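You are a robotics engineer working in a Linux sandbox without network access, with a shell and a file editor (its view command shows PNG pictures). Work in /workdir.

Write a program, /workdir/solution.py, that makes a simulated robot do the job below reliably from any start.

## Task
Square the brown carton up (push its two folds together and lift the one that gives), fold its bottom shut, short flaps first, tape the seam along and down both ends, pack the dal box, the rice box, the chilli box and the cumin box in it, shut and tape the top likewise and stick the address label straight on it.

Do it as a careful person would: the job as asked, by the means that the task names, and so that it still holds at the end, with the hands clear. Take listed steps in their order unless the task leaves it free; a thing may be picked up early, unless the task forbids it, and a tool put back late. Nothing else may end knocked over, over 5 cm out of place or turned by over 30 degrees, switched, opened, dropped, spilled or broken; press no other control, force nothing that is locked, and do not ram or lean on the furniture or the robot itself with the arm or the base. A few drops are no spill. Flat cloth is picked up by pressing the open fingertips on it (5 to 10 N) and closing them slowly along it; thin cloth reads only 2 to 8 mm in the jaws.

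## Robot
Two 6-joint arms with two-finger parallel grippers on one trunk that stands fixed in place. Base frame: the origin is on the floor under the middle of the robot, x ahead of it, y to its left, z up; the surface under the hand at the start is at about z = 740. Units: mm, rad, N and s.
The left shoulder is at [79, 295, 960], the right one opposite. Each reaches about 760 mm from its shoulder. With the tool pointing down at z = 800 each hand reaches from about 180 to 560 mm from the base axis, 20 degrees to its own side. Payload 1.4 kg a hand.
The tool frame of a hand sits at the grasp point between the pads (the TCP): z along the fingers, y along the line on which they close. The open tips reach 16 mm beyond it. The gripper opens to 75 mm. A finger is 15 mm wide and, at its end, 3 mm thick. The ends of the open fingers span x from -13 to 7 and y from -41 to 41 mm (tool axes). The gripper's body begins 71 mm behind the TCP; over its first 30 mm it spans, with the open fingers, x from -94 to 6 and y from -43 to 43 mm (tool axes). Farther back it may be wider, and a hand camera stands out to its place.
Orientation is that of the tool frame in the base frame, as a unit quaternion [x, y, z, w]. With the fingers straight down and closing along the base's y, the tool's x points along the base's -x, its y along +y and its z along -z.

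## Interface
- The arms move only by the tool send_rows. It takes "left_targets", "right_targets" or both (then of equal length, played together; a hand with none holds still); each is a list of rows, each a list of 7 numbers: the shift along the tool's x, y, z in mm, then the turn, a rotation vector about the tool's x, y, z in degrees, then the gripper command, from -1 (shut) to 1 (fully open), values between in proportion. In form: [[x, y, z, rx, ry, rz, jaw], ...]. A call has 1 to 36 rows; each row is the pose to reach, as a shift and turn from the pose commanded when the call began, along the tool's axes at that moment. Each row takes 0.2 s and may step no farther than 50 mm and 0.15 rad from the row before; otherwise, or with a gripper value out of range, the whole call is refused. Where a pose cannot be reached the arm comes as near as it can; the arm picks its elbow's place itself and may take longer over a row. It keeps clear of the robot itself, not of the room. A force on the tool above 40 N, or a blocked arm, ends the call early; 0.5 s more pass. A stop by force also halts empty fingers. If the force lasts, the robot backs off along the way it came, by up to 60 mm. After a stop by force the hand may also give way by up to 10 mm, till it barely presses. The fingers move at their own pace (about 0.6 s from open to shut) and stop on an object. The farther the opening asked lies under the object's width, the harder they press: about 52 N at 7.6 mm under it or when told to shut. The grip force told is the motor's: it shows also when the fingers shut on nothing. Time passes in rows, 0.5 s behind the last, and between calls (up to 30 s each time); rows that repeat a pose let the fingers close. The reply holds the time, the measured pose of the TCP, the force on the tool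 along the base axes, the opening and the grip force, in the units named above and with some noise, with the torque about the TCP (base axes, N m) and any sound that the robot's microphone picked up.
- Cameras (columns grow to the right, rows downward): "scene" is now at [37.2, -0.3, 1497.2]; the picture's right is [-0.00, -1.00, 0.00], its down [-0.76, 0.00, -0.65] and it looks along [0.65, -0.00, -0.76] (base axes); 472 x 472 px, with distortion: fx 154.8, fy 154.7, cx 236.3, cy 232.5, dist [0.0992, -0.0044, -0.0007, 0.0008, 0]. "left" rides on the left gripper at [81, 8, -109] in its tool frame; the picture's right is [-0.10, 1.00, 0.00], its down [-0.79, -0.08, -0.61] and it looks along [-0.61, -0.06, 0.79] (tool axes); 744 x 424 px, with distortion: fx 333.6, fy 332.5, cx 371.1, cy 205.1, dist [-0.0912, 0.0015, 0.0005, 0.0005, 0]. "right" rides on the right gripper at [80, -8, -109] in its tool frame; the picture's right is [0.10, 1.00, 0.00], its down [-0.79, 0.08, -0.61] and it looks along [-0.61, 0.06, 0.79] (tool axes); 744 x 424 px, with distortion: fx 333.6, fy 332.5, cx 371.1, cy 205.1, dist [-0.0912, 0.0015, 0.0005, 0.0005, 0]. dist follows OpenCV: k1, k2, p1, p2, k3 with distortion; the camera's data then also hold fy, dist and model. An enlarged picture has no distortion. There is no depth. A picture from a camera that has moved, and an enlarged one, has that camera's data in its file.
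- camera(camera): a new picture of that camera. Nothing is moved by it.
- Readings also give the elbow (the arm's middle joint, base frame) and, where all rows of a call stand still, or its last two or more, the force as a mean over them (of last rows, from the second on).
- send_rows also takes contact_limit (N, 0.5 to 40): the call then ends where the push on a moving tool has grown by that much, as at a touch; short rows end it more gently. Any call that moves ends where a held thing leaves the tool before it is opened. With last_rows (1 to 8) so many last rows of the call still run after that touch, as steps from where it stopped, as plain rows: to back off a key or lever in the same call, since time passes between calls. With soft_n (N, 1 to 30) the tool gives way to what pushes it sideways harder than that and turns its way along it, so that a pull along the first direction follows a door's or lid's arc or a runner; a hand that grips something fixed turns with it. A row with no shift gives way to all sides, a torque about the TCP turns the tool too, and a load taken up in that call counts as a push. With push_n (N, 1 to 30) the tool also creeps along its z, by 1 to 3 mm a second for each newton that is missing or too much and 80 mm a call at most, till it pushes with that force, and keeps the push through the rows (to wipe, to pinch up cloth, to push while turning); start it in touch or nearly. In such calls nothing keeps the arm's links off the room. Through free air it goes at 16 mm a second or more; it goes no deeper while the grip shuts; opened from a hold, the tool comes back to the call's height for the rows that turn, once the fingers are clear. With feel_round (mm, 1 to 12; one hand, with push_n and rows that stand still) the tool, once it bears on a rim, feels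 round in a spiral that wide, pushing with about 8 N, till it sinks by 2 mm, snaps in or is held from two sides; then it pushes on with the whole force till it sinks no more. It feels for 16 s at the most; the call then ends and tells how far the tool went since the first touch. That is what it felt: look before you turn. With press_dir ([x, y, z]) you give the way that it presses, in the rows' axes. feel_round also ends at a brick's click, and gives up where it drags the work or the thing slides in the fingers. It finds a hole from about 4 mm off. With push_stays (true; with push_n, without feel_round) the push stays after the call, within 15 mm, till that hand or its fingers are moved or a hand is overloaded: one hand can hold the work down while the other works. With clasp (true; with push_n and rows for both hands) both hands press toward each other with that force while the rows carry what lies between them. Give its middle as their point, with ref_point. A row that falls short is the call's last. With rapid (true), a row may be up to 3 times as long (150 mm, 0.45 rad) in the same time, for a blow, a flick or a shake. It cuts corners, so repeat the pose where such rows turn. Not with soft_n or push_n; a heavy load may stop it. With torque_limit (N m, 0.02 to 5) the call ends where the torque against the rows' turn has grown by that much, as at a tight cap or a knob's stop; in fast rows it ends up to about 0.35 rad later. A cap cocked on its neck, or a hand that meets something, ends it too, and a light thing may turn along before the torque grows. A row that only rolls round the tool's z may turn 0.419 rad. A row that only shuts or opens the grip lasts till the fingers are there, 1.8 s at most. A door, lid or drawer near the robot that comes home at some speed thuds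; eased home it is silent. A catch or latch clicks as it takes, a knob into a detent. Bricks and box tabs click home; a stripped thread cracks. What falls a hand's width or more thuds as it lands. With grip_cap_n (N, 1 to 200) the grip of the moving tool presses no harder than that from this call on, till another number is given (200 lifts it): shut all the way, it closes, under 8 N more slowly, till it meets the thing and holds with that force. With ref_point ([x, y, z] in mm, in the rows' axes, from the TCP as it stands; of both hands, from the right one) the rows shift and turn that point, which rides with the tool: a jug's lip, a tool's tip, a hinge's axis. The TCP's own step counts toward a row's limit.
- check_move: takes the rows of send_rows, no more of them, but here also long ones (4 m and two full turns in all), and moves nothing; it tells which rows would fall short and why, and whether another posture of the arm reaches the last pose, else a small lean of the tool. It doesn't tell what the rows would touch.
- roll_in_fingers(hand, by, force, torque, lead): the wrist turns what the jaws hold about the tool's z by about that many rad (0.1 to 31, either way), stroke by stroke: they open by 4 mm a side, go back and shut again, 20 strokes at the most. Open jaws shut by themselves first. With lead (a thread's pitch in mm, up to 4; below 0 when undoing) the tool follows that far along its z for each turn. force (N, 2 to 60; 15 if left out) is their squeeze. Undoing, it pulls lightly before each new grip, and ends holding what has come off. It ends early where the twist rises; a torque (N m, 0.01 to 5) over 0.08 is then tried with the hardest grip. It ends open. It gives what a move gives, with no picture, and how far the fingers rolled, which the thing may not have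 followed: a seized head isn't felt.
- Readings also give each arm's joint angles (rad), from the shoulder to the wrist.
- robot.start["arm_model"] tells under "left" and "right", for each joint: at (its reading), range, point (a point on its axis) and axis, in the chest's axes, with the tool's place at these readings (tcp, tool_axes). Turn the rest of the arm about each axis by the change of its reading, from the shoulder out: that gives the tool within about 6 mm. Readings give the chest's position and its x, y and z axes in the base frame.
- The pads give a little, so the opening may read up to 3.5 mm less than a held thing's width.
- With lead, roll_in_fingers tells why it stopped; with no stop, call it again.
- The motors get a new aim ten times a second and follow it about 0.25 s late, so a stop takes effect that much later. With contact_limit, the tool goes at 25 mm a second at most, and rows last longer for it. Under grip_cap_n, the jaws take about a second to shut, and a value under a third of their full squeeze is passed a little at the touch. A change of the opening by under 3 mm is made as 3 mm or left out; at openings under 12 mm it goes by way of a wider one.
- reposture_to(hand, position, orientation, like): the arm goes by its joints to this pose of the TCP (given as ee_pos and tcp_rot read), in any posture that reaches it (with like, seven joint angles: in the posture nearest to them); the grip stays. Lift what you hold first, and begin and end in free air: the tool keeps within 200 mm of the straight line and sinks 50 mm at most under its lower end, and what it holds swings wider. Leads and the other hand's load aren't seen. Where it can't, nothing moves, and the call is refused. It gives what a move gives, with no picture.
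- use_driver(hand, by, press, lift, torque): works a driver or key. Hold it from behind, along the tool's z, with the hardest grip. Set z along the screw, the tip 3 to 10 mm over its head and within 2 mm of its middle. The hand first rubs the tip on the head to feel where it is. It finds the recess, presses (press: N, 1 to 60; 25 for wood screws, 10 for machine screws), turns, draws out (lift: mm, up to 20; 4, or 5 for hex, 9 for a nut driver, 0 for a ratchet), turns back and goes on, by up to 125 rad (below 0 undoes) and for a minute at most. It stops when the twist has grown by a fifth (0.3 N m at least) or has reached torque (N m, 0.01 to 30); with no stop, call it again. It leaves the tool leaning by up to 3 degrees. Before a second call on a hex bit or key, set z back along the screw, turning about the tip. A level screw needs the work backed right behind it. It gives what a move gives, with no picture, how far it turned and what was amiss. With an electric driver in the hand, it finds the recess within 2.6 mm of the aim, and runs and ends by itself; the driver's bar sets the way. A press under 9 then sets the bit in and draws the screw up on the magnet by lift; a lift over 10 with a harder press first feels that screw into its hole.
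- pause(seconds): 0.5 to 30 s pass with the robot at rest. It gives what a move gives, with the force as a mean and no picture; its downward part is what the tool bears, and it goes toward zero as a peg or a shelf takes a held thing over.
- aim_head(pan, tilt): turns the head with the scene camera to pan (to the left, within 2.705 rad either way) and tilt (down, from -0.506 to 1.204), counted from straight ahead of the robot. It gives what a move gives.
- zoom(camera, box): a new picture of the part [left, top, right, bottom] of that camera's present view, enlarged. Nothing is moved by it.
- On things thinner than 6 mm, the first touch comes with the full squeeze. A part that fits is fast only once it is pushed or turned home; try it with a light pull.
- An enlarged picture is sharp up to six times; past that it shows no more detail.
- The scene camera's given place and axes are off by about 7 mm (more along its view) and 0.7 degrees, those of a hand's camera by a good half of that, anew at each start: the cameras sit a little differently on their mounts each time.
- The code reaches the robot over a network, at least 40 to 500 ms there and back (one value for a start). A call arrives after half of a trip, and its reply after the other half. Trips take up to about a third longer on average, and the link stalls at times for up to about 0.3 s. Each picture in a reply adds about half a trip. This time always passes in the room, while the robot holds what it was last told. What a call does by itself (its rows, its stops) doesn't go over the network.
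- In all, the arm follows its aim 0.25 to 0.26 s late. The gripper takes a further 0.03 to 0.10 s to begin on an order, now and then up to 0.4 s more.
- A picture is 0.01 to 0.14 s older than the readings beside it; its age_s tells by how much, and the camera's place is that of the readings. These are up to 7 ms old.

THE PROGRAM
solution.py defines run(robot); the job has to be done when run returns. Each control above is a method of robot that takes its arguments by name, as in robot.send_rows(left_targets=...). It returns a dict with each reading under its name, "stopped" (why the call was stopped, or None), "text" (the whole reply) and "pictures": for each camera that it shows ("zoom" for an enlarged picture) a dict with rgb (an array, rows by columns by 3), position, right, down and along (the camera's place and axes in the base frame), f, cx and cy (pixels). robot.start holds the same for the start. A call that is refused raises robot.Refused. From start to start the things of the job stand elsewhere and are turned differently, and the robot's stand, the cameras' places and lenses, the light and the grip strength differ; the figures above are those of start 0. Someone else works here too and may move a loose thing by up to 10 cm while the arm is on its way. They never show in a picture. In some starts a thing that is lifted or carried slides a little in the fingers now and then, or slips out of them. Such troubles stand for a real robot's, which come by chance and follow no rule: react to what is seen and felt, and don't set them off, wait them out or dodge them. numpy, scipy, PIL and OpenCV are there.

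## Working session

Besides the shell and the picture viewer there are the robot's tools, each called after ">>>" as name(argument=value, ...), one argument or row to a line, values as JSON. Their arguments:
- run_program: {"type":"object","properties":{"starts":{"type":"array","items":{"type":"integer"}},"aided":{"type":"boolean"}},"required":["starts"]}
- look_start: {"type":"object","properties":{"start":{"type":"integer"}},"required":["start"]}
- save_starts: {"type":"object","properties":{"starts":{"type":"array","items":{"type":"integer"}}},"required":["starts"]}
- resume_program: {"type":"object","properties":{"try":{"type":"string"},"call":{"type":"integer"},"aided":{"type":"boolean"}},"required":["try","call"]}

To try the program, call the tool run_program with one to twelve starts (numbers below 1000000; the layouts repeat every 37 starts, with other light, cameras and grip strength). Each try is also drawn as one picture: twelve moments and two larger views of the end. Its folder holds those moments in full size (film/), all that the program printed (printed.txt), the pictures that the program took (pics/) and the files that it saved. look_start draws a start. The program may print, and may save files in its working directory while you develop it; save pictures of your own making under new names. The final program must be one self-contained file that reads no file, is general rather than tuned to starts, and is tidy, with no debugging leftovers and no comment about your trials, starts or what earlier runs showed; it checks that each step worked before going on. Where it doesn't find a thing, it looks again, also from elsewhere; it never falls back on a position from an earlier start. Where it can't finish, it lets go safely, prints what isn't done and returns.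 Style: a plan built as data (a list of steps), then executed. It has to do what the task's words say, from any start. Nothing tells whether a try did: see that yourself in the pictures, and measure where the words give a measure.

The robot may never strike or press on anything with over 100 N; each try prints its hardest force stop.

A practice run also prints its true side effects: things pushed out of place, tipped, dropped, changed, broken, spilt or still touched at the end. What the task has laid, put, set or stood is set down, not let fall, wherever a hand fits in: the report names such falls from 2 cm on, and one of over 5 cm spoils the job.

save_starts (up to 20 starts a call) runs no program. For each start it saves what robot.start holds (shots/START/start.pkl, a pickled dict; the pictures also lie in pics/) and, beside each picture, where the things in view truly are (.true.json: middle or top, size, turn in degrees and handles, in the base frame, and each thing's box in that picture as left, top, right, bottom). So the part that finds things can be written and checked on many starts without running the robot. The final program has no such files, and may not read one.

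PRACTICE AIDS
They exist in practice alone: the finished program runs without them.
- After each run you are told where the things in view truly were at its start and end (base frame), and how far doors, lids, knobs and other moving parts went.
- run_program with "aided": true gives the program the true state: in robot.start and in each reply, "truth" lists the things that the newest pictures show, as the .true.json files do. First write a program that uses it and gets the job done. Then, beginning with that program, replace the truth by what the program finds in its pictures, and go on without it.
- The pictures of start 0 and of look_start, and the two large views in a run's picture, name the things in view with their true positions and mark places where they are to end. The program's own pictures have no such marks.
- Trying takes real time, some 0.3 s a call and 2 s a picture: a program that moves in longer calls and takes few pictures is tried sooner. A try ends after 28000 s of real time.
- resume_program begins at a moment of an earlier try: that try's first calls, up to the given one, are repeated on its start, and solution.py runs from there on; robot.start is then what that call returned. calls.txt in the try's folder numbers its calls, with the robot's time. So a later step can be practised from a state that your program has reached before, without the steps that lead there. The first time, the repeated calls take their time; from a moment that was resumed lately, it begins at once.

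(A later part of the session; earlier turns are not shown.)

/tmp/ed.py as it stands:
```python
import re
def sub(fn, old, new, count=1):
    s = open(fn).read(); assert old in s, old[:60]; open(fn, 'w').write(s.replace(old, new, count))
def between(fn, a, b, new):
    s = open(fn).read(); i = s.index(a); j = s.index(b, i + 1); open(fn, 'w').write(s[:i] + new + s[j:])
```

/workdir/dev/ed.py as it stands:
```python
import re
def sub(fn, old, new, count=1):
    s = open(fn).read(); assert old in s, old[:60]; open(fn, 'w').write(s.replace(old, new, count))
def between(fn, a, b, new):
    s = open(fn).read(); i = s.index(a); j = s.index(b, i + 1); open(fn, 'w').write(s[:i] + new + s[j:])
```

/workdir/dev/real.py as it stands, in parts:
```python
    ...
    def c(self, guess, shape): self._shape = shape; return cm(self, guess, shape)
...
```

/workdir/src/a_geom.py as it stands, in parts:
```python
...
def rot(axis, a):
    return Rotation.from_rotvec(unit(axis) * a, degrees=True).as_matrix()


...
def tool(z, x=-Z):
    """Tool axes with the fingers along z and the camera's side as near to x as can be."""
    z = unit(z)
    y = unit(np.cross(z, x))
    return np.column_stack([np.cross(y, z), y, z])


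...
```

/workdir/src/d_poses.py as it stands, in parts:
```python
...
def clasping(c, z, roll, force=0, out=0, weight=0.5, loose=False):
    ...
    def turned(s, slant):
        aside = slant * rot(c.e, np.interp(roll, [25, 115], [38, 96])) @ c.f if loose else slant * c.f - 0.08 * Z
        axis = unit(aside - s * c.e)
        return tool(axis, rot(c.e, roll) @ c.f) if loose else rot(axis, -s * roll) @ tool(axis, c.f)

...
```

```bash
cd /workdir; python3 - <<'E'
exec(open('dev/ed.py').read())
sub('src/d_poses.py',"return tool(axis, rot(c.e, roll) @ c.f) if loose","return tool(axis, rot(c.e, max(roll, 45 * s)) @ c.f) if loose")
E
ls runs/104_start25/pics | grep png | tail -22 | tr '\n' ' '; cat dev/mont.py | head -20; awk '$2>=596 && $2<=640' runs/104_start25/calls.txt | tr '\n' ';'
```

```text
383_zoom.png 387_zoom.png 393_zoom.png 398_zoom.png 399_zoom.png 400_zoom.png 401_zoom.png 402_zoom.png 404_scene.png 405_zoom.png 406_zoom.png 407_zoom.png 409_scene.png 411_scene.png 412_zoom.png 413_zoom.png 414_zoom.png 416_scene.png 418_right.png 420_right.png 422_right.png 428_scene.png import sys,cv2,numpy as np
# mont.py out cols scale files...
out=sys.argv[1]; cols=int(sys.argv[2]); sc=float(sys.argv[3]); fs=sys.argv[4:]
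ims=[cv2.resize(cv2.imread(f),None,fx=sc,fy=sc,interpolation=cv2.INTER_CUBIC if sc>1 else cv2.INTER_AREA) for f in fs]
H=max(i.shape[0] for i in ims); W=max(i.shape[1] for i in ims)
rows=(len(ims)+cols-1)//cols
M=np.zeros((rows*H,cols*W,3),np.uint8)
for k,(i,f) in enumerate(zip(ims,fs)):
    i=i.copy(); cv2.putText(i,f.split('/')[-1][:-4],(3,14),0,0.45,(0,255,255),1)
    M[k//cols*H:k//cols*H+i.shape[0],k%cols*W:k%cols*W+i.shape[1]]=i
cv2.imwrite(out,M)
234 599.2 s send_rows;235 601.4 s send_rows;236 602.6 s send_rows;237 607.4 s send_rows;238 607.8 s zoom;239 611.6 s zoom;240 619.2 s send_rows;241 619.6 s camera;242 621.3 s send_rows;243 628.1 s send_rows;244 630.4 s send_rows;245 635.6 s send_rows;246 636.7 s reposture_to;247 637.2 s zoom;248 638.5 s zoom;249 639.2 s zoom;250 639.9 s zoom;
```

```bash
cd /workdir && wc -l src/*.py
```

```text
  164 src/a_geom.py
   92 src/b_rig.py
  135 src/ba_view.py
   58 src/bb_table.py
   69 src/bc_models.py
  222 src/c_eyes.py
  232 src/d_poses.py
  873 src/e_job.py
   23 src/z_run.py
 1868 total
```

```bash
cd /workdir && cat src/e_job.py | head -420
```

```text
# ---------------------------------------------------------------- the steps

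LOADED = 60  # by how much the hands work nearer the heavy end of the packed carton
TAPE_DOWN = {'bottom': 48, 'top': 80}  # at the top, the strip on an end meets the one from the bottom


class Roller:
    """Leads the roller of the held gun to places (s, t, z) of the carton, whatever the soft arm lags or misreads."""

    def __init__(self, rig, c, face):
        self.rig, self.c, self.face = rig, c, face
        self.lag, self.error = np.zeros(3), -ROLLER_SAG * Z

    def at(self, where, push=np.zeros(3)):
        return rolling(self.c, self.face, *(where + self.lag - self.error), push @ [self.c.e, self.c.f, Z])

    def fly(self, *stops):
        self.rig.move(*map(self.at, stops), step=30, hold=1)

    def roll(self, *where, along=0, across=0, down=0):
        """Goes there, pushing one way. Returns by how much it has missed the place."""
        push = np.array([along, across, -down])
        self.lag = self.lag * (push == 0)
        for attempt in range(3):
            self.rig.move(self.at(where, push), step=7, hold=1)
            p, R = self.rig.pose('right')
            roller = p + R @ ROLLER[self.face]
            miss = np.array([*self.c.local(roller), roller[2]]) + self.error - where
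            if np.abs(miss[push == 0]).max() < 4.5 or attempt == 2:
                return miss
            self.lag = self.lag - np.clip(miss, -15, 15) * (push == 0)

    def feel(self, axis, *where, **push):
        """Touches a face of the carton, which shows where the roller truly is along that axis."""
        for attempt in range(5):
            miss = self.roll(*where, **push)[axis]
            self.error[axis] -= np.clip(miss, -30, 30)
            log('   feel', axis, round(miss))
            if abs(miss) < 6:
                return
        if abs(miss) > 25:
            raise Trouble('the roller does not meet the carton where it should')


class Job:
    def __init__(self, robot):
        self.rig = Rig(robot)
        self.eyes = Eyes(self.rig)
        self.boxes = {}
        self.carton = self.joints = self.spot = self.flat_spot = self.bridge = None
        self.gun = self.gun_home = self.gun_park = self.label = None
        self.heavy_end = 1  # the side of the carton on which the heavy boxes are
        self.loads, self.pressed = {}, False  # how to set down what a hand carries; whether the left one keeps the flaps shut

    def look(self, shape):
        found = self.eyes.carton(self.carton, shape)
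        self.carton, self.joints = found.place, found.joints
        return self.carton

    def follow(self, shape):
        self.carton = self.eyes.follow(self.carton, shape)
        return self.carton

    def free_hand(self, hand):
        rig = self.rig
        self.loads.pop(hand, None)
        rig.jaws(hand, 70)
        p, R = rig.pose(hand)
        rig.move({hand: eased(hand, p + max(30, (990 if self.carton.distance(Place(*p)) < 150 else 900) - p[2]) * Z, R)})
        rig.rest(hand)

    def back_off(self):
        """Sets down what the hands carry and takes them out of the way."""
        rig = self.rig
        self.bridge, self.pressed = None, False
        for hand in ('right', 'left'):
            p, R = rig.pose(hand)
            if hand in self.loads and rig.gap(hand) > 10:
                rig.move({hand: eased(hand, p + max(80, 1020 - p[2]) * Z, R)}, step=20)
                self.loads[hand]()
            elif self.carton and np.linalg.norm(p - REST[hand].p) > 30:
                rig.move({hand: eased(hand, p - 35 * R[:, 2] + 25 * Z, R)}, step=15)
                self.free_hand(hand)

    # -- making room

    def survey(self):
        rig, eyes = self.rig, self.eyes
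        rig.move({h: eased(h, rig.pose(h)[0] + 40 * Z, rig.pose(h)[1]) for h in HANDS})
        rig.rest()
        eyes.calibrate()
        self.look('lying')
        self.gun = self.gun_home = eyes.gun(None)
        self.label = eyes.label(None)
        self.boxes = {name: eyes.box(name, None)[0] for name in BOXES}
        self.choose_spots()

    def choose_spots(self):
        """Where the carton is squared up and worked on, and where the gun lies meanwhile."""
        edges, fixed, feeder = self.eyes.edges, self.eyes.fixed, Room(covered(self.label, FEEDER_SHAPE))
        spots = [Place(60 + r * cos(a), r * sin(a), 87 + a) for a in range(-10, 21, 2) for r in range(340, 431, 10)]
        self.spot = spot = min(spots, key=lambda c: (
            5 * edges.lack(c, POINT, 125) + 5 * fixed.lack(c, POINT, 195) + edges.lack(c.moved(440), POINT, 20) / 2
            + 3 * feeder.lack(c, WORK_ZONE, 20) + 2 * abs(c.yaw - 94) + abs(np.hypot(c.x - 60, c.y) - 390) / 2))
        flats = [spot.moved(25 + s, t, turn) for s in range(-40, 101, 20) for t in range(-40, 41, 10) for turn in (-15, -10, -5, 0)]
        gun = Room(covered(self.gun, GUN_SHAPE))
        self.flat_spot = flat = min(flats, key=lambda c: (
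            5 * edges.lack(c, patch(-300, 130, 0, 0), 90) + 5 * fixed.lack(c, FLAT_SHAPE, 25) + gun.lack(c, PRISING_ZONE, 10) / 2
            + 5 * feeder.lack(c, PRISING_ZONE, 15) + 5 * feeder.lack(c, FLAT_SHAPE, 20)
            + c.distance(spot.moved(25)) / 2 + abs(c.yaw - spot.yaw)))
        work = Room(covered(spot, WORK_ZONE))
        parks = [Place(x, y, bearing([x - 60, y + 300]) + a)
                 for x in range(300, 521, 20) for y in range(-600, -299, 20) for a in (-100, -90, -80, -72, 72, 80, 90, 100)]
        self.gun_park = min(parks, key=lambda g: (
            5 * edges.lack(g, GUN_SHAPE, 5) + 5 * fixed.lack(g, GUN_SHAPE, 25) + work.lack(g, GUN_SHAPE, 0)
            + abs(np.hypot(g.x - 60, g.y + 300) - 360) / 3))

    def clear_boxes(self):
        sweep = [covered(self.carton.toward(self.flat_spot, k), FLAT_SHAPE) for k in (0, 0.5, 1)]
        zone = Room(np.any(sweep + [covered(self.spot, WORK_ZONE), covered(self.flat_spot, PRISING_ZONE)], 0))
        for name in sorted(BOXES, key=lambda n: zone.lack(self.boxes[n], POINT, 500)):
            for attempt in range(4):
                if not zone.lack(self.boxes[name], box_shape(name), 0):
                    break
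                try:
                    self.move_box(name, self.free_place(name, zone))
                    break
                except Slipped:
                    self.lost(name)
                    self.find_box(name)

    def free_place(self, name, zone):
        shape = box_shape(name)
        others = Room(np.any([self.eyes.edges.free < 0] + [covered(p, box_shape(n)) for n, p in self.boxes.items() if n != name], 0))
        places = [Place(x, y, yaw) for x in range(240, 741, 20) for y in range(100, 681, 20) for yaw in (0, 45, 90, 135)]
        cost = lambda p: (9 * self.eyes.fixed.lack(p, shape, 40) + 9 * others.lack(p, shape, 28) + 9 * zone.lack(p, shape, 12)
                          + max(0, abs(np.hypot(p.x - 60, p.y - 300) - 370) - 100) / 2
                          + 4 * max(0, np.hypot(p.x - 60, p.y - 300) - 590) + p.distance(self.boxes[name]) / 20)
        handy = lambda p, grips: min(awkward(p, Box(name, *BOXES[name]), grip) for grip in grips)
        return min(sorted(places, key=cost)[:120], key=lambda p: cost(p) + 3 * handy(p, CARRYING_GRIPS) + min(handy(p, packing_grips(name)), 40))

    # -- the boxes

    def topple(self, hand, start, end):
        """Pushes a thing that has landed on end over, with a fingertip."""
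        self.rig.swing(nudging(hand, start + 130 * Z), nudging(hand, start + 40 * Z))
        self.rig.move(nudging(hand, start), nudging(hand, end), step=9, hold=2)
        self.rig.move(nudging(hand, end + 130 * Z))
        self.rig.rest(hand)

    def lost(self, name):
        self.eyes.fallen.add(name)
        self.free_hand('left')

    def find_box(self, name):
        for attempt in range(3):
            at, box = self.eyes.box(name, self.boxes[name])
            self.boxes[name] = at
            if box.height < box.length:
                return at, box
            way = np.sign(self.eyes.edges.lack(at.moved(-90), POINT, 200) - self.eyes.edges.lack(at.moved(90), POINT, 200) + 0.1)
            self.topple('left', at.at(-65 * way, 0, TABLE + box.height - 12), at.at(35 * way, 0, TABLE + box.height - 12))
        raise Trouble('could not lay the %s box down' % name)

    def take_box(self, name, grips, handicap):
        """Takes the box by the handiest of the grips. Returns the box as it lies and that grip."""
        rig = self.rig
        for attempt in range(5):
            at, box = self.find_box(name)
            grip = min(grips, key=lambda g: awkward(at, box, g) + handicap(box, g))
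            rig.swing(on_box(at, box, grip, 130, 75), on_box(at, box, grip, 15, back=45), hold=3)
            seen, near = self.eyes.box_below(name, at)
            if seen and seen.distance(at) < 35 and abs(seen.yaw - at.yaw) < 20 and near.height < near.length:
                self.boxes[name] = seen
                rig.move(on_box(seen, near, grip, back=45), on_box(seen, near, grip), step=15, hold=2)
                rig.jaws('left', 0, hold=5, grip_cap_n=SQUEEZE[name])
                if BOXES[name][1] - 8 < rig.gap('left') < 70:
                    self.loads['left'] = lambda: self.set_box(near, grip, seen)
                    return near, grip
                rig.jaws('left', 75)
                rig.move(on_box(seen, near, grip, back=45))
            rig.move(on_box(at, box, grip, 130))
            rig.rest('left')
        raise Trouble('could not take the %s box' % name)

    def set_box(self, box, grip, to):
        rig = self.rig
        rig.swing(on_box(to, box, grip, 100), on_box(to, box, grip, 25))
        rig.move(on_box(to, box, grip), step=10, hold=1)
        rig.jaws('left', 75)
        del self.loads['left']
        rig.move(on_box(to, box, grip, back=45), on_box(to, box, grip, 130))
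        self.boxes[box.name] = to
        rig.rest('left')

    def move_box(self, name, to):
        way = lambda box, grip: min((awkward(p, box, grip), p) for p in (to, to.moved(turn=180)))
        box, grip = self.take_box(name, CARRYING_GRIPS, lambda box, grip: way(box, grip)[0])
        self.rig.move(on_box(self.boxes[name], box, grip, 100), step=25)
        self.set_box(box, grip, way(box, grip)[1])

    def pack(self, name):
        """Brings the box where it can be gripped for its slot, puts it in and sees that it is there."""
        grips, moves = packing_grips(name), 0
        for attempt in range(7):
            c = self.centre('open', FACE['top'] - 35)
            at, box = self.find_box(name)
            try:
                if moves < 2 and min(awkward(at, box, g) for g in grips) > 14:
                    self.move_box(name, self.free_place(name, Room(covered(c, patch(-240, 240, -190, 190)))))
                    moves += 1
                    continue
                packed = self.put_in(*self.take_box(name, grips, lambda box, grip: 0))
            except Slipped:
                self.lost(name)
                packed = self.eyes.packed(name, c)
            self.rig.rest('left')
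            if packed:
                del self.boxes[name]
                return
        raise Trouble('the %s box is not in the carton' % name)

    def put_in(self, box, grip):
        """The hand is wider than the box, so it goes down between the flaps before it goes aside to the box's row.

        Tells whether the box went in; if it meets something at every place tried, it is set back on the table."""
        rig, at = self.rig, self.boxes[box.name]
        rig.move(*[on_box(at, box, grip, lift) for lift in (60, 160, 255)], step=25)
        c, width = self.look('open'), rig.gap('left')
        over = lambda *how: over_slot(c, box, *how)
        rig.swing(over(250, 0.3, 0.65), over(200, 0.3, 0.65), hold=1)
        rig.move(over(160, 0.3, 0.65), over(110, 0.6, 0.95), step=15)
        for across, along in ((0.9, 1), (0.55, 0.9), (1.3, 1), (0.9, 1.15)):
            rig.move(over(95, across, along), over(42, across, along), step=12, hold=2)
            grep(self, 'half')
            if rig.pose('left')[0][2] < rig.aim['left'].p[2] + 13:
                break
            rig.move(over(95, across, along), step=15)
        else:
            rig.move(over(160, 0.3, 0.65), over(250, 0.3, 0.65), step=20)
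            rig.swing(on_box(at, box, grip, 255))
            self.set_box(box, grip, at)
            return False
        across = max(across, 1.15)
        rig.move(over(25, across), over(0, across), step=8, hold=2)
        grep(self, 'in')
        rig.jaws('left', min(75, width + 11))
        del self.loads['left']
        rig.move(over(40, across), over(70, across), over(130, 0.5, 0.75), over(200, 0.3, 0.65), step=20)
        return True

    # -- the gun

    def find_gun(self):
        """A gun that has landed on its edge is pushed over, so that its hub comes up. One that has landed far off is drawn in."""
        for attempt in range(6):
            self.gun = gun = self.eyes.gun(self.gun)
            if self.eyes.gun_edge:
                self.topple('right', *(gun.at(110, t * self.eyes.gun_edge, 828) for t in (-62, 35)))
            elif gun.distance(Place(*arm_base('right'))) > 555:
                self.draw_in(gun.at(105, -15 * self.eyes.gun_face, 797))
            else:
                return gun
        raise Trouble('could not lay the tape gun flat and within reach')

    def draw_in(self, hub):
        rig, way = self.rig, 150 * unit(self.gun_park.at(z=hub[2]) - hub)
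        rig.swing(pressing('right', hub + 110 * Z), pressing('right', hub + 25 * Z))
        rig.move(pressing('right', hub), pressing('right', hub, 12), step=8, hold=1)
        rig.move(*[pressing('right', hub + k * way, 12) for k in (0.3, 0.6, 1)], step=12, hold=2)
        rig.move(pressing('right', hub + way), pressing('right', hub + way + 110 * Z), step=20)
        rig.rest('right')

    def take_gun(self, taping):
        rig, eyes = self.rig, self.eyes
        over = lambda lift, *how, **more: on_gun(self.gun, taping, lift + eyes.gun_rise, *how, **more)
        for attempt in range(3):
            rig.swing(over(170, gap=70), over(120), hold=3)
            self.gun = eyes.gun_below(self.gun, 12) or self.gun
            rig.move(over(70), step=25, hold=3)
            seen = eyes.gun_below(self.gun, 4)
            if seen:
                self.gun = seen
                rig.move(over(45), over(0), step=15, hold=2)
                rig.jaws('right', 0, grip_cap_n=200)
                if 15 < rig.gap('right') < 32:
                    self.loads['right'] = lambda: self.lay_gun(self.gun_park, taping)
                    rig.move(over(40, True), step=15)
                    return
                rig.jaws('right', 70)
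            rig.move(over(130))
            rig.rest('right')
            self.find_gun()
        raise Trouble('could not take the tape gun')

    def lay_gun(self, place, taping):
        self.rig.swing(on_gun(place, taping, 100, True), on_gun(place, taping, 30, True))
        self.gun = place
        self.rig.move(on_gun(place, taping, 0, True), on_gun(place, taping), step=10, hold=1)
        self.free_hand('right')

    def bring_gun(self, place):
        """Has the gun lie at the place, by way of its parking place if one grip can't do it."""
        aim, to = place, None
        for attempt in range(6):
            gun = self.find_gun()
            miss = wrap(np.array(gun) - place)
            if gun.distance(place) < 30 and abs(miss[2]) < 9:
                return
            if to == aim and gun.distance(place) < 60 and abs(miss[2]) < 20:
                aim = Place(*(aim - miss))
            taping, to = max(((taping, to) for to in (aim, self.gun_park) for taping in (False, True)),
                             key=lambda way: min(margin(on_gun(gun, way[0])), margin(on_gun(way[1], way[0])), 2))
            try:
                self.take_gun(taping)
                self.rig.move(on_gun(self.gun, taping, 100, True), step=25)
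                self.lay_gun(to, taping)
            except Slipped:
                self.free_hand('right')
                to = None
        raise Trouble('could not put the tape gun in its place')

    def park_gun(self):
        self.bring_gun(self.gun_park)

    def return_gun(self):
        self.bring_gun(self.gun_home)

    # -- squaring up

    def place_flat(self):
        """Drags the flat carton with a fingertip on each end."""
        rig, to = self.rig, self.flat_spot
        if Room(covered(self.find_gun(), GUN_SHAPE)).lack(to, PRISING_ZONE, 0):
            self.park_gun()
        on = lambda c, z, force=0: {**pressing('left', c.at(60, 0, z), force), **pressing('right', c.at(-230, 0, z), force)}
        for attempt in range(3):
            c = self.look('lying')
            if c.distance(to) < 18 and abs(c.yaw - to.yaw) < 4:
                return
            rig.swing(on(c, 880), on(c, 775))
            rig.move(on(c, 753), on(c, 753, 6), step=8, hold=1)
            rig.move(*[on(c.toward(to, k), 753, 6) for k in (0.25, 0.5, 0.75, 1)], step=12, hold=2)
            rig.move(on(to, 765), on(to, 880), step=25)
            self.carton = to
            rig.rest()

    def prise(self, higher, hardest):
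        """Pushes the folds together and lifts the right one. Tells whether it gave."""
        rig, c = self.rig, self.carton
        level = lambda z: prising(c, 0, dict.fromkeys(HANDS, z), out=17)
        span = lambda: np.linalg.norm(rig.tip('left') - rig.tip('right'))
        rig.swing(level(880), level(770))
        rig.move(level(736), step=12, hold=2)
        floor = {h: rig.tip(h)[2] for h in HANDS}
        floor['right'] += higher
        at = lambda angle: prising(c, angle, floor, np.interp(angle, [9, 15, 32, 42, 60, 90], [hardest, hardest - 3, 13, 6, 2, 1]))
        rig.move(prising(c, 2, floor, 0, 15), prising(c, 2, floor, 3), prising(c, 2, floor, 10), step=6, hold=1)
        flat = span()
        rig.move(*map(at, range(2, 33, 3)), step=12, hold=2)
        grep(self, 'p32 %.0f' % (flat - span()))
        if span() > flat - 9 and self.joints[0] < 12:
            rig.move(*map(at, range(29, 4, -6)), prising(c, 5, floor), prising(c, 5, floor, 0, 30), level(880), step=15)
            return False
        rig.move(*map(at, range(35, 102, 3)), hold=1)
        return True

    def overbend(self):
        """Takes the walls well past the upright, so that they spring back to it."""
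        rig, c = self.rig, self.carton
        rig.move({'left': touch('left', c.at(170, 0, 770), leaning(c, -50))}, {'left': touch('left', c.at(260, 0, 900), leaning(c, -40))})
        rig.move(*[overbending(c, a, force=np.interp(a, [101, 120], [0, 4])) for a in range(104, 135, 3)])
        rig.pause(14)
        grep(self, 'bent')
        rig.move(*[overbending(c, a, 190) for a in range(135, 80, -5)], overbending(c, 80, 230))

    def square_up(self):
        for higher, hardest in ((0, 20), (-2, 24), (2, 24), (0, 28), (-4, 24), (4, 24)):
            self.look('lying')
            grep(self, 'raised %.0f' % self.joints[0])
            if self.joints[0] > 68:
                return
            self.place_flat()
            if self.prise(higher, hardest):
                self.overbend()
            self.rig.rest()
        raise Trouble('the folds did not give')

    # -- moving the carton

    def slide(self, z, line, to):
        """Takes the carton between two fingertips and slides it to another place. Standing on its flaps, it is lifted a little."""
        rig, c = self.rig, self.carton
        packed, lift, turn = len(BOXES) - len(self.boxes), 12 * (z > 860), to.yaw - c.yaw
        force, way = 4 + 1.1 * packed, to.at() - c.at()
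        friction = dict(twist=0.6 * packed * np.clip(turn / 8, -1, 1), drag=0.55 * packed * way / max(np.linalg.norm(way), 25))
        on = lambda place, *how, **more: squeezing(place, line + place.yaw - c.yaw, *how, **more)
        tips = lambda: np.array([*(rig.tip('left') + rig.tip('right'))[:2] / 2, bearing(rig.tip('left') - rig.tip('right'))])
        rig.move(on(c, z, 0, 25))
        rig.move(on(c, z), on(c, z, force), step=8, hold=1)
        wanted, aim = tips() + to - np.array(c), to
        rig.move(*[on(c.toward(to, k), z + lift, force, **friction) for k in np.linspace(0, 1, 3 + int(abs(turn) / 7))], step=15, hold=2)
        for attempt in range(3):
            lag = wrap(wanted - tips())
            grep(self, 'lag %s' % lag.round())
            if np.all(np.abs(lag) < [6, 6, 2]):
                break
            aim = Place(*(to + np.clip(aim + lag - to, -25, 25)))
            rig.move(on(aim, z + lift, force, **friction), step=10, hold=2)
        rig.move(on(to, z, force), on(to, z), on(to, z, 0, 25), step=10)
        self.carton = to
        return line + turn

    def shove(self, z, by):
        """Pushes the carton away, in line with the middle of its load."""
        rig, packed = self.rig, len(BOXES) - len(self.boxes)
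        c = self.carton.moved(30 * (packed > 0) * self.heavy_end)
        rig.swing(shoving(c, 970, off=30))
```

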